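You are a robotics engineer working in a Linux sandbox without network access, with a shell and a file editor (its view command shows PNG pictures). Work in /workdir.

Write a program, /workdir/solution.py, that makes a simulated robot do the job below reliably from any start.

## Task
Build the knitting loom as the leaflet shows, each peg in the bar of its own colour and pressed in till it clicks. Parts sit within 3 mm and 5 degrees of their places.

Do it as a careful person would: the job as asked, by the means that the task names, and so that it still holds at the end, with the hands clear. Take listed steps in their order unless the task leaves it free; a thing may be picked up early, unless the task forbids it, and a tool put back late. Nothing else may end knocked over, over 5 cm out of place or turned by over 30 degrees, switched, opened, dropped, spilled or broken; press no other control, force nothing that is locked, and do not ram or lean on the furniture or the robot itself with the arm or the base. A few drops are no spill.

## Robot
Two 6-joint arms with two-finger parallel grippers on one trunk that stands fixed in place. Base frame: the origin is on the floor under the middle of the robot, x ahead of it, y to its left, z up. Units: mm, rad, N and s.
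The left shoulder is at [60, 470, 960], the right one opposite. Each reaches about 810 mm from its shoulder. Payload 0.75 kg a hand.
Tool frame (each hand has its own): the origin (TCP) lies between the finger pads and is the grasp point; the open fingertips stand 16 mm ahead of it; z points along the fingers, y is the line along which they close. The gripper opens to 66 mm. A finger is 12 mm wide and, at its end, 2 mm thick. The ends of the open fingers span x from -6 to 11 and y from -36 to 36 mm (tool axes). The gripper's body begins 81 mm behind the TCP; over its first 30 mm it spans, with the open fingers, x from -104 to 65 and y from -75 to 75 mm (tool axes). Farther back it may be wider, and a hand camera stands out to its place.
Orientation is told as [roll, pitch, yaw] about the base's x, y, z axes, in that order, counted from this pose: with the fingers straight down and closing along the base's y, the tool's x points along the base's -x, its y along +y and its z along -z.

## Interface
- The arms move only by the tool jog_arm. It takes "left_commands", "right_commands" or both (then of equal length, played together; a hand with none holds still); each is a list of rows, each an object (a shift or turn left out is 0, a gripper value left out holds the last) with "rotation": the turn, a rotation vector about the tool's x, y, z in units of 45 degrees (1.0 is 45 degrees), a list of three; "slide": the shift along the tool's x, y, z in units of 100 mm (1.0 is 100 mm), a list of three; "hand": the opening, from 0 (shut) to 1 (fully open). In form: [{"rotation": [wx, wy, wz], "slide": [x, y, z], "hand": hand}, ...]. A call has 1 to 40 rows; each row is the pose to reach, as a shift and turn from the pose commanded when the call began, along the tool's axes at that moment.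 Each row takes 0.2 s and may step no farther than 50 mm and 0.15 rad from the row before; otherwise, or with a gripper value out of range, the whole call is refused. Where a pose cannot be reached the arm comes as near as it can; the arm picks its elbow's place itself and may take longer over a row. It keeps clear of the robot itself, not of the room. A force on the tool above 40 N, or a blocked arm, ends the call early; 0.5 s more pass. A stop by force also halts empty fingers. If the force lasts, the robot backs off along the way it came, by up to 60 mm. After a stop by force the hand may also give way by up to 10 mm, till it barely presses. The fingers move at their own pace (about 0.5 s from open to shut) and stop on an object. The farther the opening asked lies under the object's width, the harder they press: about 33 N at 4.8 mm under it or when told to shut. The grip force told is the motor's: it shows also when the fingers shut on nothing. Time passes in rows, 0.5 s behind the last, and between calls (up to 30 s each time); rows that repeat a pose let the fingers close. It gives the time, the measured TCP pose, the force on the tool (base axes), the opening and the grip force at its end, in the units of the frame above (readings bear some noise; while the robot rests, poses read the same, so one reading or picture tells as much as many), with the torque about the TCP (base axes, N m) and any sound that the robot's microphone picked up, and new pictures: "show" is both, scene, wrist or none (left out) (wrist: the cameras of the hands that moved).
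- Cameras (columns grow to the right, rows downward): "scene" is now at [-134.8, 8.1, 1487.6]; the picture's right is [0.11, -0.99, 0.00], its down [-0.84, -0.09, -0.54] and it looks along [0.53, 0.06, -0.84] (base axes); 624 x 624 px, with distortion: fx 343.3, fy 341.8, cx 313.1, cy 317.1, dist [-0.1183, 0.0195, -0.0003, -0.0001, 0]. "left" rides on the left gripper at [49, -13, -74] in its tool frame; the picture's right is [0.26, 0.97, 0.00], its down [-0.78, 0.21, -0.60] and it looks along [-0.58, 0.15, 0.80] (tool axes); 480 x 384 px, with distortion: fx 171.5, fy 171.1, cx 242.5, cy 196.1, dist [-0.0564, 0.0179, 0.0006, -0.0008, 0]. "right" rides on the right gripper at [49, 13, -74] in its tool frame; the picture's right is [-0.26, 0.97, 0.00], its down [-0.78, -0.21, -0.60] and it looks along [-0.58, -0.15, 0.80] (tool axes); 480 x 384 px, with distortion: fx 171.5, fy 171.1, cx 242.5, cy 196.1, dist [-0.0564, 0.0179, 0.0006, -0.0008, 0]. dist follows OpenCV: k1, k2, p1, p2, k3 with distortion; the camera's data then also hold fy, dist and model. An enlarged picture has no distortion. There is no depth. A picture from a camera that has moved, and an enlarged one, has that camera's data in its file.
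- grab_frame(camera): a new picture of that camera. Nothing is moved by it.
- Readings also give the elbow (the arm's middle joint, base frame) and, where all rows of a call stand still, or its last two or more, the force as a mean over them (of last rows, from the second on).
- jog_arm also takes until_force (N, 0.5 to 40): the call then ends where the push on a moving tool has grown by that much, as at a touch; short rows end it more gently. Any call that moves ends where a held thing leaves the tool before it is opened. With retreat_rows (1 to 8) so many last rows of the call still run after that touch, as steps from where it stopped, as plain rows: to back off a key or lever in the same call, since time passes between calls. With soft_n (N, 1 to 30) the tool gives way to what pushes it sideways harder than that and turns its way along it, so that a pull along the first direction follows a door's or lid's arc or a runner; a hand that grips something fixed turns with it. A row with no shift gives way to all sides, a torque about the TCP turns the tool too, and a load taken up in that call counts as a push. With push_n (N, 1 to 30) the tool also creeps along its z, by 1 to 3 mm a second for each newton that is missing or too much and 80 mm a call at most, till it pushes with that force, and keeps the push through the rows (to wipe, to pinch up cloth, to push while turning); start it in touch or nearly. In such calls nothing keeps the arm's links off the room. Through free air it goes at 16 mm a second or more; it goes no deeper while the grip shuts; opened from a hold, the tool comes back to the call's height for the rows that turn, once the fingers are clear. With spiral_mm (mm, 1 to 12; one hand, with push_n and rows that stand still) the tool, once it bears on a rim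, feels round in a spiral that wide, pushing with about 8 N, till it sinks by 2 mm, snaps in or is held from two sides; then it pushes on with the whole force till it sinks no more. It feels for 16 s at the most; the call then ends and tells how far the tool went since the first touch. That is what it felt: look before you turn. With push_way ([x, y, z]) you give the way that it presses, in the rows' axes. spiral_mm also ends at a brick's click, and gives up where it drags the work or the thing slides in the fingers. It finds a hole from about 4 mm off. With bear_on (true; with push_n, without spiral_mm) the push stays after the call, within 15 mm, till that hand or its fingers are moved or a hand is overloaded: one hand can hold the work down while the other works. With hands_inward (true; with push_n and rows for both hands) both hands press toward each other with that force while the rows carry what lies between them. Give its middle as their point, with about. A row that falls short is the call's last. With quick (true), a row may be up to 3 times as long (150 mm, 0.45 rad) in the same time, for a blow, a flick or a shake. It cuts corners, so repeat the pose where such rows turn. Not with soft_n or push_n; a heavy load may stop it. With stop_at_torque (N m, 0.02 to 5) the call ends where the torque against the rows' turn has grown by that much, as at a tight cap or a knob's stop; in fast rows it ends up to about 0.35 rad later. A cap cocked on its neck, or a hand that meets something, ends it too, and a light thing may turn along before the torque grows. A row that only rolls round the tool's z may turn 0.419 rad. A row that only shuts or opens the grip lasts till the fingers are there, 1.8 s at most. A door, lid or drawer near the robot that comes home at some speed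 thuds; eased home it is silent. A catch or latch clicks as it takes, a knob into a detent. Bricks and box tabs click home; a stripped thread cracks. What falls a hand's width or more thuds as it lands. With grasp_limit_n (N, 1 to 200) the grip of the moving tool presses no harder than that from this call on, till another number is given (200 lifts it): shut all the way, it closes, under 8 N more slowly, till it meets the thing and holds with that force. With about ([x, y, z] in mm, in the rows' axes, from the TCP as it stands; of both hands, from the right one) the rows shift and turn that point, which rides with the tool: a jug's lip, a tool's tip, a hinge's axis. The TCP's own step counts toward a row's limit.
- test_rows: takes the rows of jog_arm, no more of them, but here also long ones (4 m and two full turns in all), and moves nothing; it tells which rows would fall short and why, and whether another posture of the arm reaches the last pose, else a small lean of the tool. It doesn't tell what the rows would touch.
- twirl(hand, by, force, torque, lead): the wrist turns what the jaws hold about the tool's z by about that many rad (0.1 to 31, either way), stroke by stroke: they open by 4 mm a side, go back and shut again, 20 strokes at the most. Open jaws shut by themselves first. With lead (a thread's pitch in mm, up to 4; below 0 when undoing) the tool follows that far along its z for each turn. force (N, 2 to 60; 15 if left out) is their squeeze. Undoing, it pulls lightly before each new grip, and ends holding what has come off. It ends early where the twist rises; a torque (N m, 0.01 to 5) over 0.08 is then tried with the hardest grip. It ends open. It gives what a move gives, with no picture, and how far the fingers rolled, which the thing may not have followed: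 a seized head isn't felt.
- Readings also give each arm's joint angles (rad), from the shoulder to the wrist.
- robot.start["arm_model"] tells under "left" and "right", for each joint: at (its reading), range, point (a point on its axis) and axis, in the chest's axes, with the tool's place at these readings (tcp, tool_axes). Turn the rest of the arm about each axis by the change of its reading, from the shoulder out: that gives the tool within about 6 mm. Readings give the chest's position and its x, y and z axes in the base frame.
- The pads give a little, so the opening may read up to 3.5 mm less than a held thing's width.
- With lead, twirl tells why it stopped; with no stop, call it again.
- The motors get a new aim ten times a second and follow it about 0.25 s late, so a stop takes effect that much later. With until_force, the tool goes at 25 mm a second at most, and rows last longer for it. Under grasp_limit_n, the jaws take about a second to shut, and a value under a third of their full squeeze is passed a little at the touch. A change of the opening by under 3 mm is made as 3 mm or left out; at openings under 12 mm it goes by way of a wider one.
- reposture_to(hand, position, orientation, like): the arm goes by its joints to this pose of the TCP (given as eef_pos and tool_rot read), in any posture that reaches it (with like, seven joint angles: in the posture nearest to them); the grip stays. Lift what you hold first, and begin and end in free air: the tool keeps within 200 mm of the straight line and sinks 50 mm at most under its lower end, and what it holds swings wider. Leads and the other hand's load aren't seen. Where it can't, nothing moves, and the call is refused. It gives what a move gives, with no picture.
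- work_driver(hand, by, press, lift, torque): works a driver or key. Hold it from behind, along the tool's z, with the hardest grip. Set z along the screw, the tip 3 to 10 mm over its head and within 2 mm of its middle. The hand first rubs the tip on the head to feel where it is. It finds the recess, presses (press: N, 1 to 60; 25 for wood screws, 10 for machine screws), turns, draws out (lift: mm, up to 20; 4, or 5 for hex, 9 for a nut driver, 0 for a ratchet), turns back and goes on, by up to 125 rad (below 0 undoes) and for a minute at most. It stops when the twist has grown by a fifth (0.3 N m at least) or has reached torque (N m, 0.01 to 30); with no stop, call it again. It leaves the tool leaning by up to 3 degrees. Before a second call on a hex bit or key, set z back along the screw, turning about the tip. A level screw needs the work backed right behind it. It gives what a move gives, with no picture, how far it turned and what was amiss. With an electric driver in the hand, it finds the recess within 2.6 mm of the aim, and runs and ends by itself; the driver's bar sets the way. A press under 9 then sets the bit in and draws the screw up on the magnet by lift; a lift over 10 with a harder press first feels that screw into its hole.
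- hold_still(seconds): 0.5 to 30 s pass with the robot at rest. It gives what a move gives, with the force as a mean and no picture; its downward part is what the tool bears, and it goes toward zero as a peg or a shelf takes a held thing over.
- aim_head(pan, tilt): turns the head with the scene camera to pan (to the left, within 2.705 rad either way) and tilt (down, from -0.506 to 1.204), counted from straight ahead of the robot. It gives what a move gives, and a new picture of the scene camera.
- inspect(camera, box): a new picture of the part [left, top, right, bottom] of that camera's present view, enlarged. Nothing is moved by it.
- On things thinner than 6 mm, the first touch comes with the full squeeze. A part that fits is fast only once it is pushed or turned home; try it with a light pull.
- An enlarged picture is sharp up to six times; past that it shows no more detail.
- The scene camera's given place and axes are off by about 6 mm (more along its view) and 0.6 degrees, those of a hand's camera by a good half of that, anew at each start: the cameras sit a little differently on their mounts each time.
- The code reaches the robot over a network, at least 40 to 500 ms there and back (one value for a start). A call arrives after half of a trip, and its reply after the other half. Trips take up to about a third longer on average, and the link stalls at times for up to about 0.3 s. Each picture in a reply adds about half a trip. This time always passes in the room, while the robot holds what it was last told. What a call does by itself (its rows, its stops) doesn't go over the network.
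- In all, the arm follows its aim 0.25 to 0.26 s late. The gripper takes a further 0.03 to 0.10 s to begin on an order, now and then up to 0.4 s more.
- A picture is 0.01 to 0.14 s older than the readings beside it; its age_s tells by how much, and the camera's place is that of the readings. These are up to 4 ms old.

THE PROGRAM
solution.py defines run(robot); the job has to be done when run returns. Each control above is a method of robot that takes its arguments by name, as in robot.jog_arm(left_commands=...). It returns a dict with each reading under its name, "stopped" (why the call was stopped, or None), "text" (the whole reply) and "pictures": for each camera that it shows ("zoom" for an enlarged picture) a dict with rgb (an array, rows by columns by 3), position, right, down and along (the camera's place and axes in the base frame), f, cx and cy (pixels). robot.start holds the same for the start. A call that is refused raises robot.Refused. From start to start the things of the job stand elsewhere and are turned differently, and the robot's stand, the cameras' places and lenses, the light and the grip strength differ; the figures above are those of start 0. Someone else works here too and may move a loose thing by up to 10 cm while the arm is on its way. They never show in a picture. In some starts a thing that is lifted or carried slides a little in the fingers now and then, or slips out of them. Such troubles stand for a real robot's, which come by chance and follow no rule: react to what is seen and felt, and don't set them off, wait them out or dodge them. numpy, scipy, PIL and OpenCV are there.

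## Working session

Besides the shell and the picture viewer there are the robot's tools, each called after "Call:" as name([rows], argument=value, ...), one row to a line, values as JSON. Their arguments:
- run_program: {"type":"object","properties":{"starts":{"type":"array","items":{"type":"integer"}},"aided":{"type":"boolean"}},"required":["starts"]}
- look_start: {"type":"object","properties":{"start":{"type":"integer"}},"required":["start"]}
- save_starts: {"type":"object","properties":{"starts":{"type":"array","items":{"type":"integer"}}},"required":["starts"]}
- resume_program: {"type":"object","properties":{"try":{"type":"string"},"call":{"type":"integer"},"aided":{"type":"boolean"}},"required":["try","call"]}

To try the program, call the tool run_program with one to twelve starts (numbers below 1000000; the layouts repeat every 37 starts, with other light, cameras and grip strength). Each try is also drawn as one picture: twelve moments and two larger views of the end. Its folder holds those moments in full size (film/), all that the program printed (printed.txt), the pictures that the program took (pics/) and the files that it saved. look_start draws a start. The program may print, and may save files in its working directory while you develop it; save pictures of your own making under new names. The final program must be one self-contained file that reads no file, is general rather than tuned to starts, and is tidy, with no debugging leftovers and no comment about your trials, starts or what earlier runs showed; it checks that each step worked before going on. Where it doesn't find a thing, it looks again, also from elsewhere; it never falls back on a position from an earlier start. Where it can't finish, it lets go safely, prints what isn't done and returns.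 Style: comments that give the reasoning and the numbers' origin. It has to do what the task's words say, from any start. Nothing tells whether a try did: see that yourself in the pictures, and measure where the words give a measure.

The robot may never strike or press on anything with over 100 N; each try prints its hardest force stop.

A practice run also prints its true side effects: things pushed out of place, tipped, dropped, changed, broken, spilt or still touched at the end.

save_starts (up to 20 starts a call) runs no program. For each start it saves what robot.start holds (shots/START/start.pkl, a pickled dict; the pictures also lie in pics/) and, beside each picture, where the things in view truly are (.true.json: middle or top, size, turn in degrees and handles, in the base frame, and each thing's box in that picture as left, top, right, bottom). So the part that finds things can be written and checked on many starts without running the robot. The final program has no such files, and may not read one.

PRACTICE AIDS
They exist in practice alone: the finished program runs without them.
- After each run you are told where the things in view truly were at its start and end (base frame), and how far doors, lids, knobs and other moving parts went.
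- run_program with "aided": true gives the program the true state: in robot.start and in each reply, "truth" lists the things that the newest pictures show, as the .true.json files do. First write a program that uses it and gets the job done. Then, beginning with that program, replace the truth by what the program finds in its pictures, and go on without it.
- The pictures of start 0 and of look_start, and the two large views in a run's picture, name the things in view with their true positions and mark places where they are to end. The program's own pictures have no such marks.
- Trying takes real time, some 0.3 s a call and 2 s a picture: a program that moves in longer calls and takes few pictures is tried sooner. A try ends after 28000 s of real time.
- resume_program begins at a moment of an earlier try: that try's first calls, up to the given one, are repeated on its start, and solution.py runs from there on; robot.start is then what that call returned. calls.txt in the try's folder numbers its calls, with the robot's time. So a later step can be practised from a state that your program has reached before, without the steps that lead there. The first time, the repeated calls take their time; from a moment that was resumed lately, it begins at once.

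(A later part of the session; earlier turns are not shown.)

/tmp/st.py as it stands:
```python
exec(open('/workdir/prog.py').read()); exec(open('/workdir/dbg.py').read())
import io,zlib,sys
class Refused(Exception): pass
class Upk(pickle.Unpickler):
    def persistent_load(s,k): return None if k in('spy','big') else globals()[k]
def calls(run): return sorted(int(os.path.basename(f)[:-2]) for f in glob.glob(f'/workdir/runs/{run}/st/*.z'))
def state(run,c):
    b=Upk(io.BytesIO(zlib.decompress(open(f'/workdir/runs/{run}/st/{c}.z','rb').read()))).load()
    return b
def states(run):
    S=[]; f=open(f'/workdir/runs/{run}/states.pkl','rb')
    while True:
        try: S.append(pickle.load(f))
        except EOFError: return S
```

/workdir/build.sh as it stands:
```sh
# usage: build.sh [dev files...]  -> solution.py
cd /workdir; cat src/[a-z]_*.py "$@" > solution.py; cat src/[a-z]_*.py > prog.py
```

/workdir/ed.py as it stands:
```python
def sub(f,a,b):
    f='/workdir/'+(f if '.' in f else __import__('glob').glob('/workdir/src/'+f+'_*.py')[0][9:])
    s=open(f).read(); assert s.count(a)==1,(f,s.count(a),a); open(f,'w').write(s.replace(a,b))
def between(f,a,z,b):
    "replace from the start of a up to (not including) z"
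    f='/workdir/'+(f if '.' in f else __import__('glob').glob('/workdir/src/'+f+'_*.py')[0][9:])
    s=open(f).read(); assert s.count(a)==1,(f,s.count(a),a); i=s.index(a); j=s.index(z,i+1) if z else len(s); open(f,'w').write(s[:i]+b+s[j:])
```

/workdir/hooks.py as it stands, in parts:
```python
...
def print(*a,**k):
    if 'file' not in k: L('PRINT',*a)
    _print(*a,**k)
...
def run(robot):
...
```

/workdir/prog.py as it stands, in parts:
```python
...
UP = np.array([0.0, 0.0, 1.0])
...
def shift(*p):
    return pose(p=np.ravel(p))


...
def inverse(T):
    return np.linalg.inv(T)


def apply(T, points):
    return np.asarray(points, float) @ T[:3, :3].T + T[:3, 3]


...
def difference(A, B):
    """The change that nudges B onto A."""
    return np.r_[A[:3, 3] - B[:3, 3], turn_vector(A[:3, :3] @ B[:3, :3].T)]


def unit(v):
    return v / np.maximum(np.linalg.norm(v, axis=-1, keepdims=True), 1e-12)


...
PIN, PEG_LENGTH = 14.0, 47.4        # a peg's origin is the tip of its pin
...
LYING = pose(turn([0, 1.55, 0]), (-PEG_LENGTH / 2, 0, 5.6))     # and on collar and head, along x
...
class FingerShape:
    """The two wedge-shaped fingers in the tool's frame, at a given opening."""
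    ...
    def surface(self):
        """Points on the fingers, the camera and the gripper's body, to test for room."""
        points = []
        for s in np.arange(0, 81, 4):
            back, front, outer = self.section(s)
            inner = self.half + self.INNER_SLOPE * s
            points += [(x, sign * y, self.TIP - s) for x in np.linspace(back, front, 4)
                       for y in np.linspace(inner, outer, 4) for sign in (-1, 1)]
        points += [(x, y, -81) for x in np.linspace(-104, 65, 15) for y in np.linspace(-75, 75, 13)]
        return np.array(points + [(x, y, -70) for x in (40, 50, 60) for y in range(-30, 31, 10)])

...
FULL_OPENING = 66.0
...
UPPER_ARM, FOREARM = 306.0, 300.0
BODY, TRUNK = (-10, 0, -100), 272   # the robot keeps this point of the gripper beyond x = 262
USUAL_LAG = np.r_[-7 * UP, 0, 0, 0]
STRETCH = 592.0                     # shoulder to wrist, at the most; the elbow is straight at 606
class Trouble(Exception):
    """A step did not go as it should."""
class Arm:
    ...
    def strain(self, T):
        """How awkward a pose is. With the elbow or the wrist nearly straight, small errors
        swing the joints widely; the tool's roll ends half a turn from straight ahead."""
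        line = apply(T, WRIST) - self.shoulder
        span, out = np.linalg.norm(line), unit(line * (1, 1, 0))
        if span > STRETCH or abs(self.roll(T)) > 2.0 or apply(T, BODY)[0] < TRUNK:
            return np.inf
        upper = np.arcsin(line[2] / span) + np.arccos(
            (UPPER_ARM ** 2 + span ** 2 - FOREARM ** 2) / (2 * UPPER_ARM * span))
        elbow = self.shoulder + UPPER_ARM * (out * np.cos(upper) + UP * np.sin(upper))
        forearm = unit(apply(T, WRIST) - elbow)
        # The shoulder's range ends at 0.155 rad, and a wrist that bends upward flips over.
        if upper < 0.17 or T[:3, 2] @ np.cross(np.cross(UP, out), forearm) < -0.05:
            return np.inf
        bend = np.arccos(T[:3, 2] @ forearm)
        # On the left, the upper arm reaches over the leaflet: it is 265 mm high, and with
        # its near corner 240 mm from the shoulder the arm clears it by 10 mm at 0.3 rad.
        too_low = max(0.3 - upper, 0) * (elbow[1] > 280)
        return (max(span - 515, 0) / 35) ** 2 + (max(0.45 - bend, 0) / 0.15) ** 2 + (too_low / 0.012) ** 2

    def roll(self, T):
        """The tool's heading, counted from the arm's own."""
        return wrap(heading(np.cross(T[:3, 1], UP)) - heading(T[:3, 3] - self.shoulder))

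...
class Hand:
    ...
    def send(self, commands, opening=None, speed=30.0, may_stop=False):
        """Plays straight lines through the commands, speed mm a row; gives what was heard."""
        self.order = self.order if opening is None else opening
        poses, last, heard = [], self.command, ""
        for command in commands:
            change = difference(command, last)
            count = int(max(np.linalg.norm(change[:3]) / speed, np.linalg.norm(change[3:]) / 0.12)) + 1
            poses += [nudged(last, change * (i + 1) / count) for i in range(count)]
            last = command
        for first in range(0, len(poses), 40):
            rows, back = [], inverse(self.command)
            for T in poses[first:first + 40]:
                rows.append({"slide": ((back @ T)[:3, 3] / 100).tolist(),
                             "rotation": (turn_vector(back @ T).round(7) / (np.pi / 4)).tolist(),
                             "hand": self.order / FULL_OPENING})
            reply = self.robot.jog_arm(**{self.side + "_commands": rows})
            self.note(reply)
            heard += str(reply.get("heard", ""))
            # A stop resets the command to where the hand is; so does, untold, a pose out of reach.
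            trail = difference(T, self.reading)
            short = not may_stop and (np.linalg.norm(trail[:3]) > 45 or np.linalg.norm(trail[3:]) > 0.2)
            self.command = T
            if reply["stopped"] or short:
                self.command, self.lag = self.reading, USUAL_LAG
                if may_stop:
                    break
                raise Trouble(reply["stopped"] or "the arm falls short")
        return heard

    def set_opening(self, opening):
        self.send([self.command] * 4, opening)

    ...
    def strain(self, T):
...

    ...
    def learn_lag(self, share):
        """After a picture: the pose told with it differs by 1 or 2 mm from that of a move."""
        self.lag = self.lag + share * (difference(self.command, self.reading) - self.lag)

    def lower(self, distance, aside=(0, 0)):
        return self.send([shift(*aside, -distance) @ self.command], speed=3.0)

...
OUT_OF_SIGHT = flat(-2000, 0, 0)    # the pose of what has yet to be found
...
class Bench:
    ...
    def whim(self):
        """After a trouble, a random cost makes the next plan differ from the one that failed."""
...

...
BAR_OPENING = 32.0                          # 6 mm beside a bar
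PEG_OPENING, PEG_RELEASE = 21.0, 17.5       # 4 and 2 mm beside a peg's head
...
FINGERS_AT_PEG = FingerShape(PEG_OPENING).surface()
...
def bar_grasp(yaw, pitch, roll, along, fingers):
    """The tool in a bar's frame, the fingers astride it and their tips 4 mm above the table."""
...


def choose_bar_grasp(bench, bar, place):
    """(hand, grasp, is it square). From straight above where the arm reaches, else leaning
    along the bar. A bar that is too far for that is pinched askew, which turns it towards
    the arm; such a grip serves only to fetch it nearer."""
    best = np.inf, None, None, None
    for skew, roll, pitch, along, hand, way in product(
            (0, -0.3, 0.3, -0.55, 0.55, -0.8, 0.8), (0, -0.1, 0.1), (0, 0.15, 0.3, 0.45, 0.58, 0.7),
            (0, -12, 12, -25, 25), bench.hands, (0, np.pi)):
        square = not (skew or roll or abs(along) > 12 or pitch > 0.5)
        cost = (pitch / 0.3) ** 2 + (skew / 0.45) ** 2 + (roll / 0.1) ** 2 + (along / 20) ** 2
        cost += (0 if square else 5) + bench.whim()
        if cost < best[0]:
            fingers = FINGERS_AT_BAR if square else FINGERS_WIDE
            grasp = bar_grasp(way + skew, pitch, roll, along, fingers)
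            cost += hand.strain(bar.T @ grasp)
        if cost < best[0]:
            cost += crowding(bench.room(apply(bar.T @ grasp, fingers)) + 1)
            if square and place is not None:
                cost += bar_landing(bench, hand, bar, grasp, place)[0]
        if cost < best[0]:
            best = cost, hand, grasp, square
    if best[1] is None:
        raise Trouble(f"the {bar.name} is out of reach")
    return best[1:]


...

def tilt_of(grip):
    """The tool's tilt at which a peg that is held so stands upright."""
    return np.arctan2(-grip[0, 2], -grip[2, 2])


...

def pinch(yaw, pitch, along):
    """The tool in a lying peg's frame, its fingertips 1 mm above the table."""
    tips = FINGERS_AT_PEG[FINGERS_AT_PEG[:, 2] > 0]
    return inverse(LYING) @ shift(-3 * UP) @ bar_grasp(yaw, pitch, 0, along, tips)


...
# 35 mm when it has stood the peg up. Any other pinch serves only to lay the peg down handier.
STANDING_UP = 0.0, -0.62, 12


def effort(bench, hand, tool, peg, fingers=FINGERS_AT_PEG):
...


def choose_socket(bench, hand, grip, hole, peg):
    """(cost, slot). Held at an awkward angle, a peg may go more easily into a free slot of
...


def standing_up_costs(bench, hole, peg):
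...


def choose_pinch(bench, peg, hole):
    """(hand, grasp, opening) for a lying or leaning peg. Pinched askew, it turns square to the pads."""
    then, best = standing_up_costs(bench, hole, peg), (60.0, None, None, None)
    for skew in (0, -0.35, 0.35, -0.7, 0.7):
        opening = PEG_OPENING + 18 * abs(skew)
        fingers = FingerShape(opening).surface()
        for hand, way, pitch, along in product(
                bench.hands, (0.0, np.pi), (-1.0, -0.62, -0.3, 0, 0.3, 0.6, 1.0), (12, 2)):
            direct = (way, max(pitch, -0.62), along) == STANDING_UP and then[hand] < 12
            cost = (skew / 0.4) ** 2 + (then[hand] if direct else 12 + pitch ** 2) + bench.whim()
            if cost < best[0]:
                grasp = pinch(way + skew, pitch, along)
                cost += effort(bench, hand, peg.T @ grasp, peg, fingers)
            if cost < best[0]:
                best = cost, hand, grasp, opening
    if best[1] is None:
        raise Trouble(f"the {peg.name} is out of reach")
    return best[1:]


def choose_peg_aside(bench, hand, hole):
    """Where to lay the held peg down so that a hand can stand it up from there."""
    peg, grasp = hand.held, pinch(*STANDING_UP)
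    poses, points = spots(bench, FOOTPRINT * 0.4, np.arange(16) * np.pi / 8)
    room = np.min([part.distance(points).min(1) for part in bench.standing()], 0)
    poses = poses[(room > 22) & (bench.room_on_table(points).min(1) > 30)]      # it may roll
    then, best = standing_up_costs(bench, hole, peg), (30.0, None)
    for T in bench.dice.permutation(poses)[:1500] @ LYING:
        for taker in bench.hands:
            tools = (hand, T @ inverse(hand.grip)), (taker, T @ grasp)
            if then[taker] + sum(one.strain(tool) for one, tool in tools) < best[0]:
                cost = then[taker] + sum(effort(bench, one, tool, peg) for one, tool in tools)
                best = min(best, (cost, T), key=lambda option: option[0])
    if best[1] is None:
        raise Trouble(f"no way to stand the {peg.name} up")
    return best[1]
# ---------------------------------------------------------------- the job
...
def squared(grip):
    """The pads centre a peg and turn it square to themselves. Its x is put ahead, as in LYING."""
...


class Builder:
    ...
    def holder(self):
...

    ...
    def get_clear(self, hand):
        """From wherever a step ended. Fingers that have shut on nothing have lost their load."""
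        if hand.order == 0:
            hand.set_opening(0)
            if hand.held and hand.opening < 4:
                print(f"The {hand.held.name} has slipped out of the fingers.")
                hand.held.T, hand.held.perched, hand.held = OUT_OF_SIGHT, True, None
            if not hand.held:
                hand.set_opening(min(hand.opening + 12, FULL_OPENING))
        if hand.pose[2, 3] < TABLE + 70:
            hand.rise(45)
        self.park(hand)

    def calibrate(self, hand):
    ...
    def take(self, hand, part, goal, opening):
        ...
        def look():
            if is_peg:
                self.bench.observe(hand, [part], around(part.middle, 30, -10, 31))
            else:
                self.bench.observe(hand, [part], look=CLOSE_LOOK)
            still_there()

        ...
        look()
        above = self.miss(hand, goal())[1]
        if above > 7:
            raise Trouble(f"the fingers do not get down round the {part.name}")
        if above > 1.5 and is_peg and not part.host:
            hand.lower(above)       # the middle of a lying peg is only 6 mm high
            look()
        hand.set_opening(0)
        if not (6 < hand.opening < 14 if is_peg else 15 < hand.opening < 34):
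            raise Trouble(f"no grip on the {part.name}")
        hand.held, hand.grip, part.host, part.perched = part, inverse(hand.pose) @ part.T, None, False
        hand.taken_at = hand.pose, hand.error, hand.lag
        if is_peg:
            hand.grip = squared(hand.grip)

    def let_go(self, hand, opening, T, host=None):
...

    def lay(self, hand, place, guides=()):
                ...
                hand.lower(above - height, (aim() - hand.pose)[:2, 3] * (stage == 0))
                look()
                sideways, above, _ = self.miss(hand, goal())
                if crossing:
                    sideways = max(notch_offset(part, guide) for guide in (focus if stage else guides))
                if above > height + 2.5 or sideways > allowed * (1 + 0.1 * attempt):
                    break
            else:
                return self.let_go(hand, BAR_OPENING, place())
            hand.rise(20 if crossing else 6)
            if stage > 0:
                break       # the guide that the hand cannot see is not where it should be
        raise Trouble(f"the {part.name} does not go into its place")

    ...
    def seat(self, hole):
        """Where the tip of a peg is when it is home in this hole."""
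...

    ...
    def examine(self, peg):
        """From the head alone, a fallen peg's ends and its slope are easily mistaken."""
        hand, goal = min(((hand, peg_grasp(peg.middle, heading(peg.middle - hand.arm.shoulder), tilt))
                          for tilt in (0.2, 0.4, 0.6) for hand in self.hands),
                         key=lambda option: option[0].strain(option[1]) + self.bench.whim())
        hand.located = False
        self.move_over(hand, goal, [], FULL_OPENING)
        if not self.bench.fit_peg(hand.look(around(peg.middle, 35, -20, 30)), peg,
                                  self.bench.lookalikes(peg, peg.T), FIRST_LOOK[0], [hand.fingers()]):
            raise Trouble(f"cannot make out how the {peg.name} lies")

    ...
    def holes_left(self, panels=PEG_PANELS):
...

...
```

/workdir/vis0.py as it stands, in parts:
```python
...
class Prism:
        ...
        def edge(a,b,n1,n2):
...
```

```bash
cd /workdir && cat > /tmp/e.py <<'E'
from ed import *
# body side faces
sub('b','''        return np.array(points + [(x, y, -70)''','''        points += [(-104, y, z) for y in np.linspace(-75, 75, 13) for z in (-93, -105, -117, -129)]
        return np.array(points + [(x, y, -70)''')
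# roll limit
sub('d','''        swing the joints widely; the tool's roll ends half a turn from straight ahead."""''','''        swing the joints widely; the tool's roll ends 3 rad from straight ahead."""''')
sub('d','''        span, out = np.linalg.norm(line), unit(line * (1, 1, 0))
        if span > STRETCH or abs(self.roll(T)) > 2.0 or''','''        span, out, roll = np.linalg.norm(line), unit(line * (1, 1, 0)), abs(self.roll(T))
        if span > STRETCH or roll > 2.6 or''')
sub('d','''        return (max(span - 515, 0) / 35) ** 2 + (max(0.45 - bend, 0) / 0.15) ** 2 + (too_low / 0.012) ** 2''',
'''        excess = (span - 515) / 35, (0.45 - bend) / 0.15, (roll - 1.9) / 0.2, too_low / 0.012
        return (np.maximum(excess, 0) ** 2).sum()''')
sub('d','too_low = max(0.3 - upper, 0) * (elbow[1] > 280)','too_low = (0.3 - upper) * (elbow[1] > 280)')
sub('d','BODY, TRUNK = (-10, 0, -100), 272 ','BODY, TRUNK = (-10, 0, -100), 275 ')
sub('d','self.command, self.lag = self.reading, USUAL_LAG\n','self.command = self.reading\n')
sub('d','''                raise Trouble(reply["stopped"] or "the arm falls short")
''','''                raise Trouble(reply["stopped"] or "the arm falls short")
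        if self.held and self.opening < 4:
            raise Trouble("the fingers are empty")
''')
sub('d','''        self.lag = self.lag + share * (difference(self.command, self.reading) - self.lag)
''','''        self.lag = self.lag + share * (difference(self.command, self.reading) - self.lag)
        if self.lag[2] < -16:       # friction explains 11 mm at the most
            raise Trouble("something holds the hand up")
''')
sub('g','''        if hand.order == 0:
            hand.set_opening(0)
            if hand.held and hand.opening < 4:
                print(f"The {hand.held.name} has slipped out of the fingers.")
                hand.held.T, hand.held.perched, hand.held = OUT_OF_SIGHT, True, None
            if not hand.held:
                hand.set_opening(min(hand.opening + 12, FULL_OPENING))
''','''        if hand.order == 0:
            part, hand.held = hand.held, None
            hand.set_opening(0)
            if part and hand.opening > 4:
                hand.held = part
            else:
                hand.set_opening(min(hand.opening + 12, FULL_OPENING))
                if part:
                    print(f"The {part.name} has slipped out of the fingers.")
                    part.T, part.perched = OUT_OF_SIGHT, True
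''')
sub('g','''                    hand.located = False
                if in_a_row''','''                    hand.located, hand.lag = False, USUAL_LAG
                if in_a_row''')
sub('g','if not (6 < hand.opening < 14 if is_peg else 15 < hand.opening < 34):','if not (6 < hand.opening < opening - 7 if is_peg else 15 < hand.opening < 34):')
sub('g','''        if is_peg:
            hand.grip = squared(hand.grip)''','''        if is_peg and not by_ends(hand.grip):
            hand.grip = squared(hand.grip)''')
sub('g','return self.let_go(hand, BAR_OPENING, place())','return self.let_go(hand, hand.opening + 13, place())')
sub('f','''def tilt_of(grip):
    """The tool's tilt at which a peg that is held so stands upright."""
    return np.arctan2(-grip[0, 2], -grip[2, 2])''','''def by_ends(grip):
    return abs(grip[1, 2]) > 0.9


def tilt_of(grip):
    """The tool's tilt at which a peg that is held so stands upright."""
    return np.inf if by_ends(grip) else np.arctan2(-grip[0, 2], -grip[2, 2])''')
sub('f','''def pinch(yaw, pitch, along):''','''def pinch(yaw, pitch, along, aside):''')
sub('f','shift(-3 * UP) @ bar_grasp(yaw, pitch, 0, along, tips)','shift(0, aside, -3) @ bar_grasp(yaw, pitch, 0, along, tips)')
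sub('f','STANDING_UP = 0.0, -0.62, 12\n','STANDING_UP = 0.0, -0.62, 12, 0\n')
between('f','def choose_pinch(','            if cost < best[0]:\n                best = cost, hand, grasp, opening','''def choose_pinch(bench, peg, hole):
    """(hand, grasp, opening) for a lying or leaning peg. Pinched askew, it turns square to
    the pads. One that has rolled against something is taken by its ends, near the pads' edge."""
    then, best = standing_up_costs(bench, hole, peg), (60.0, None, None, None)
    ways = [(skew, PEG_OPENING + 18 * abs(skew), [(12, 0), (2, 0)]) for skew in (0, -0.35, 0.35, -0.7, 0.7)]
    for skew, opening, places in ways + [(np.pi / 2, PEG_LENGTH + 10, [(0, 3), (0, -3)])]:
        fingers = FingerShape(opening).surface()
        for hand, way, pitch, place in product(
                bench.hands, (0.0, np.pi), (-1.0, -0.62, -0.3, 0, 0.3, 0.6), places):
            direct = (way, max(pitch, -0.62), *place) == STANDING_UP and then[hand] < 12
            cost = (skew / 0.4) ** 2 + (then[hand] if direct else 12 + (2 * pitch) ** 4) + bench.whim()
            if cost < best[0]:
                grasp = pinch(way + skew, pitch, *place)
                cost += effort(bench, hand, peg.T @ grasp, peg, fingers)
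''')
sub('f','''    """Where to lay the held peg down so that a hand can stand it up from there."""
    peg, grasp = hand.held, pinch(*STANDING_UP)
''','''    """Where to let go of the held peg, with the fingers 3 mm clear of the table, so that a
    hand can stand it up from there."""
    peg, grasp = hand.held, pinch(*STANDING_UP)
    lift = shift(max(3 - apply(LYING @ inverse(hand.grip), FINGERS_AT_PEG)[:, 2].min(), 0) * UP)
''')
sub('f','tools = (hand, T @ inverse(hand.grip)), (taker, T @ grasp)','tools = (hand, lift @ T @ inverse(hand.grip)), (taker, T @ grasp)')
sub('f','''stand the {peg.name} up")
    return best[1]''','''stand the {peg.name} up")
    return lift @ best[1]''')
E
python3 /tmp/e.py && sh build.sh dbg.py hooks.py drops.py && cat > /tmp/a6.py <<'E'
exec(open('/tmp/st.py').read())
for run in('038_start116','038_start117','038_start118','038_start119','038_start120','038_start129'):
    b=state(run,calls(run)[-1]); B=b.bench; hand=b.holder()
    peg=hand.held if hand else [p for p in B.pegs if not p.host][0]
    hole=b.seat([h for h in b.holes_left() if h[0]==peg.colour][0]); s=run[-3:]; t=time.time()
    try:
        if not hand:
            hand,grasp,op=choose_pinch(B,peg,hole); s+=' %s t%.1f op%.0f e%.0f z%s'%(hand.side[0],tilt_of(inverse(grasp)),op,effort(B,hand,peg.T@grasp,peg,FingerShape(op).surface()),(peg.T@grasp)[:3,2])
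            hand.held,hand.grip=peg,inverse(grasp) if by_ends(inverse(grasp)) else squared(inverse(grasp))
        c,slot=choose_socket(B,hand,hand.grip,hole,peg); s+=' c%.0f'%c
        if c>16:
            T=choose_peg_aside(B,hand,hole); s+=' >%s'%T[:3,3].round(); peg.T=T; peg.T[2,3]=745.6; hand.held=None
            hand,grasp,op=choose_pinch(B,peg,hole); s+=' %s t%.1f e%.0f roll %.1f'%(hand.side[0],tilt_of(inverse(grasp)),effort(B,hand,peg.T@grasp,peg),hand.arm.roll(peg.T@grasp))
    except Trouble as e: s+=' '+str(e)
    print(s,'%.1fs'%(time.time()-t))
E
python3 /tmp/a6.py
```

```text
116 r tinf op57 e10 z[ 0. -0. -1.] cinf >[295. -78. 748.] r t1.9 e0 roll 0.1 2.3s
117 cinf >[283. -58. 749.] r t0.9 e1 roll -2.2 1.8s
118 l t1.9 op21 e0 z[-0.21 -0.21 -0.96] cinf >[378. 139. 748.] l t0.9 e0 roll 1.5 2.3s
119 cinf >[393. 201. 763.] l t0.9 e0 roll -1.9 1.3s
120 the pink peg is out of reach 0.8s
129 l tinf op57 e27 z[-0.01 -0.56 -0.83] cinf >[448. 220. 748.] l t0.9 e2 roll -0.9 2.7s
```

```bash
cd /workdir && cat > /tmp/e.py <<'E'
from ed import *
between('f','    then, best = standing_up_costs(bench, hole, peg), (30.0, None)','    if best[1] is None:\n        raise Trouble(f"no way','''    then, best = standing_up_costs(bench, hole, peg), (35.0, None)
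    for T, taker in product(bench.dice.permutation(poses)[:3000] @ LYING, bench.hands):
        # Taking it counts threefold, or it would only be laid aside once more.
        laying, taking = lift @ T @ inverse(hand.grip), T @ grasp
        if 3 * (then[taker] + taker.strain(taking)) + hand.strain(laying) < best[0]:
            cost = 3 * (then[taker] + effort(bench, taker, taking, peg)) + effort(bench, hand, laying, peg)
            best = min(best, (cost, T), key=lambda option: option[0])
''')
E
python3 /tmp/e.py && sh build.sh dbg.py hooks.py drops.py && python3 /tmp/a6.py; python3 /tmp/plan.py 2>&1 | tail -20 | cut -c1-200
```

```text
116 r tinf op57 e10 z[ 0. -0. -1.] cinf >[283. -78. 748.] l t0.9 e5 roll 2.3 2.4s
117 cinf >[283. -58. 749.] r t0.9 e1 roll -2.2 2.2s
118 l t1.9 op21 e0 z[-0.21 -0.21 -0.96] cinf >[451. 126. 748.] l t0.9 e0 roll 1.8 3.0s
119 cinf >[393. 201. 763.] l t0.9 e0 roll -1.9 1.7s
120 the pink peg is out of reach 0.7s
129 l tinf op57 e27 z[-0.01 -0.56 -0.83] cinf >[330. 193. 748.] l t0.9 e0 roll 0.4 3.2s
start0 | -12 | [0.9, 1.1] | l t-1.6 e0 cinf >[489. 189.] l t0.9 e0 2s | l tinf e1 c1 0s | l t1.6 e0 cinf >[477. 177.] l t0.9 e0 2s
start0 | -9 | [1.0, 2.0] | l t-0.9 e3 cinf >[357. 201.] l t0.9 e0 3s | l t1.8 e2 cinf >[357. 201.] l t0.9 e0 2s | l t1.6 e0 cinf >[369. 189.] l t0.9 e0 2s
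start0 | -5 | [1.0, 0.9] | r t0.9 e5 c1 1s | l t-1.2 e0 cinf >[369. 201.] l t0.9 e0 3s | r t0.9 e0 c1 1s
start0 | -1 | [0.8, 0.9] | l t-1.2 e0 cinf >[386. 193.] l t0.9 e0 3s | r t-1.0 e4 cinf >[323. -27.] r t0.9 e0 3s | l t1.8 e0 cinf >[357. 201.] l t0.9 e0 3s
start17 | -12 | [1.0, 0.9] | r t1.6 e0 cinf >[374. -65.] r t0.9 e0 2s | l t0.9 e2 c1 0s | l t2.2 e0 cinf >[304. 220.] l t0.9 e0 2s
start17 | -9 | [0.9, 0.8] | r t0.9 e4 c1 0s | l t1.6 e0 cinf >[340. 208.] l t0.9 e0 2s | r t1.6 e0 cinf >[386. -41.] r t0.9 e0 2s
start17 | -5 | [1.5, 0.8] | l t2.2 e0 cinf >[316. 196.] l t0.9 e0 3s | l t1.8 e2 cinf >[287. 167.] l t0.9 e0 3s | l t2.1 e1 cinf >[306. 175.] l t0.9 e0 3s
start17 | -1 | [1.2, 0.9] | l t0.9 e1 c1 1s | l t0.9 e8 c1 1s | l t-0.9 e3 cinf >[463. 102.] l t0.9 e0 3s
start10 | -12 | [2.0, 1.2] | r t0.9 e4 c1 0s | l t2.1 e4 cinf >[340. 184.] l t0.9 e0 2s | l t0.9 e3 c2 0s
start10 | -9 | [1.4, 3.2] | l t0.9 e5 c1 0s | l t-1.6 e0 cinf >[393. 201.] l t0.9 e0 2s | l t0.9 e11 c1 0s
start10 | -5 | [0.8, 1.4] | r t2.1 e1 cinf >[451.  42.] l t0.9 e0 3s | the pink peg is out of reach 1s | l t1.9 e0 cinf >[304. 184.] l t0.9 e0 3s
start10 | -1 | [0.9, 1.4] | l t-1.6 e16 cinf >[451.  66.] l t0.9 e0 3s | l t2.1 e0 cinf >[340. 184.] l t0.9 e0 3s | l t1.6 e0 cinf >[318. 205.] l t0.9 e0 3s
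start44 | -12 | [0.8, 0.9] | l t2.1 e0 cinf >[328. 208.] l t0.9 e0 2s | r t-1.6 e0 cinf >[ 304. -104.] r t0.9 e1 2s | l t0.9 e2 c1 0s
start44 | -9 | [1.0, 1.4] | no way to stand the pink peg up 2s | l t0.9 e3 c1 0s | l t2.1 e0 cinf >[316. 220.] l t0.9 e0 2s
start44 | -5 | [0.9, 1.0] | l t1.9 e0 cinf >[304. 172.] l t0.9 e0 3s | l t1.9 e1 cinf >[328. 184.] l t0.9 e0 3s | r t2.1 e3 cinf >[451.  42.] l t0.9 e0 2s
start44 | -1 | [1.0, 0.8] | l t0.9 e4 c1 1s | l t2.1 e4 cinf >[340. 208.] l t0.9 e0 3s | l t2.1 e2 cinf >[328. 184.] l t0.9 e0 3s
```

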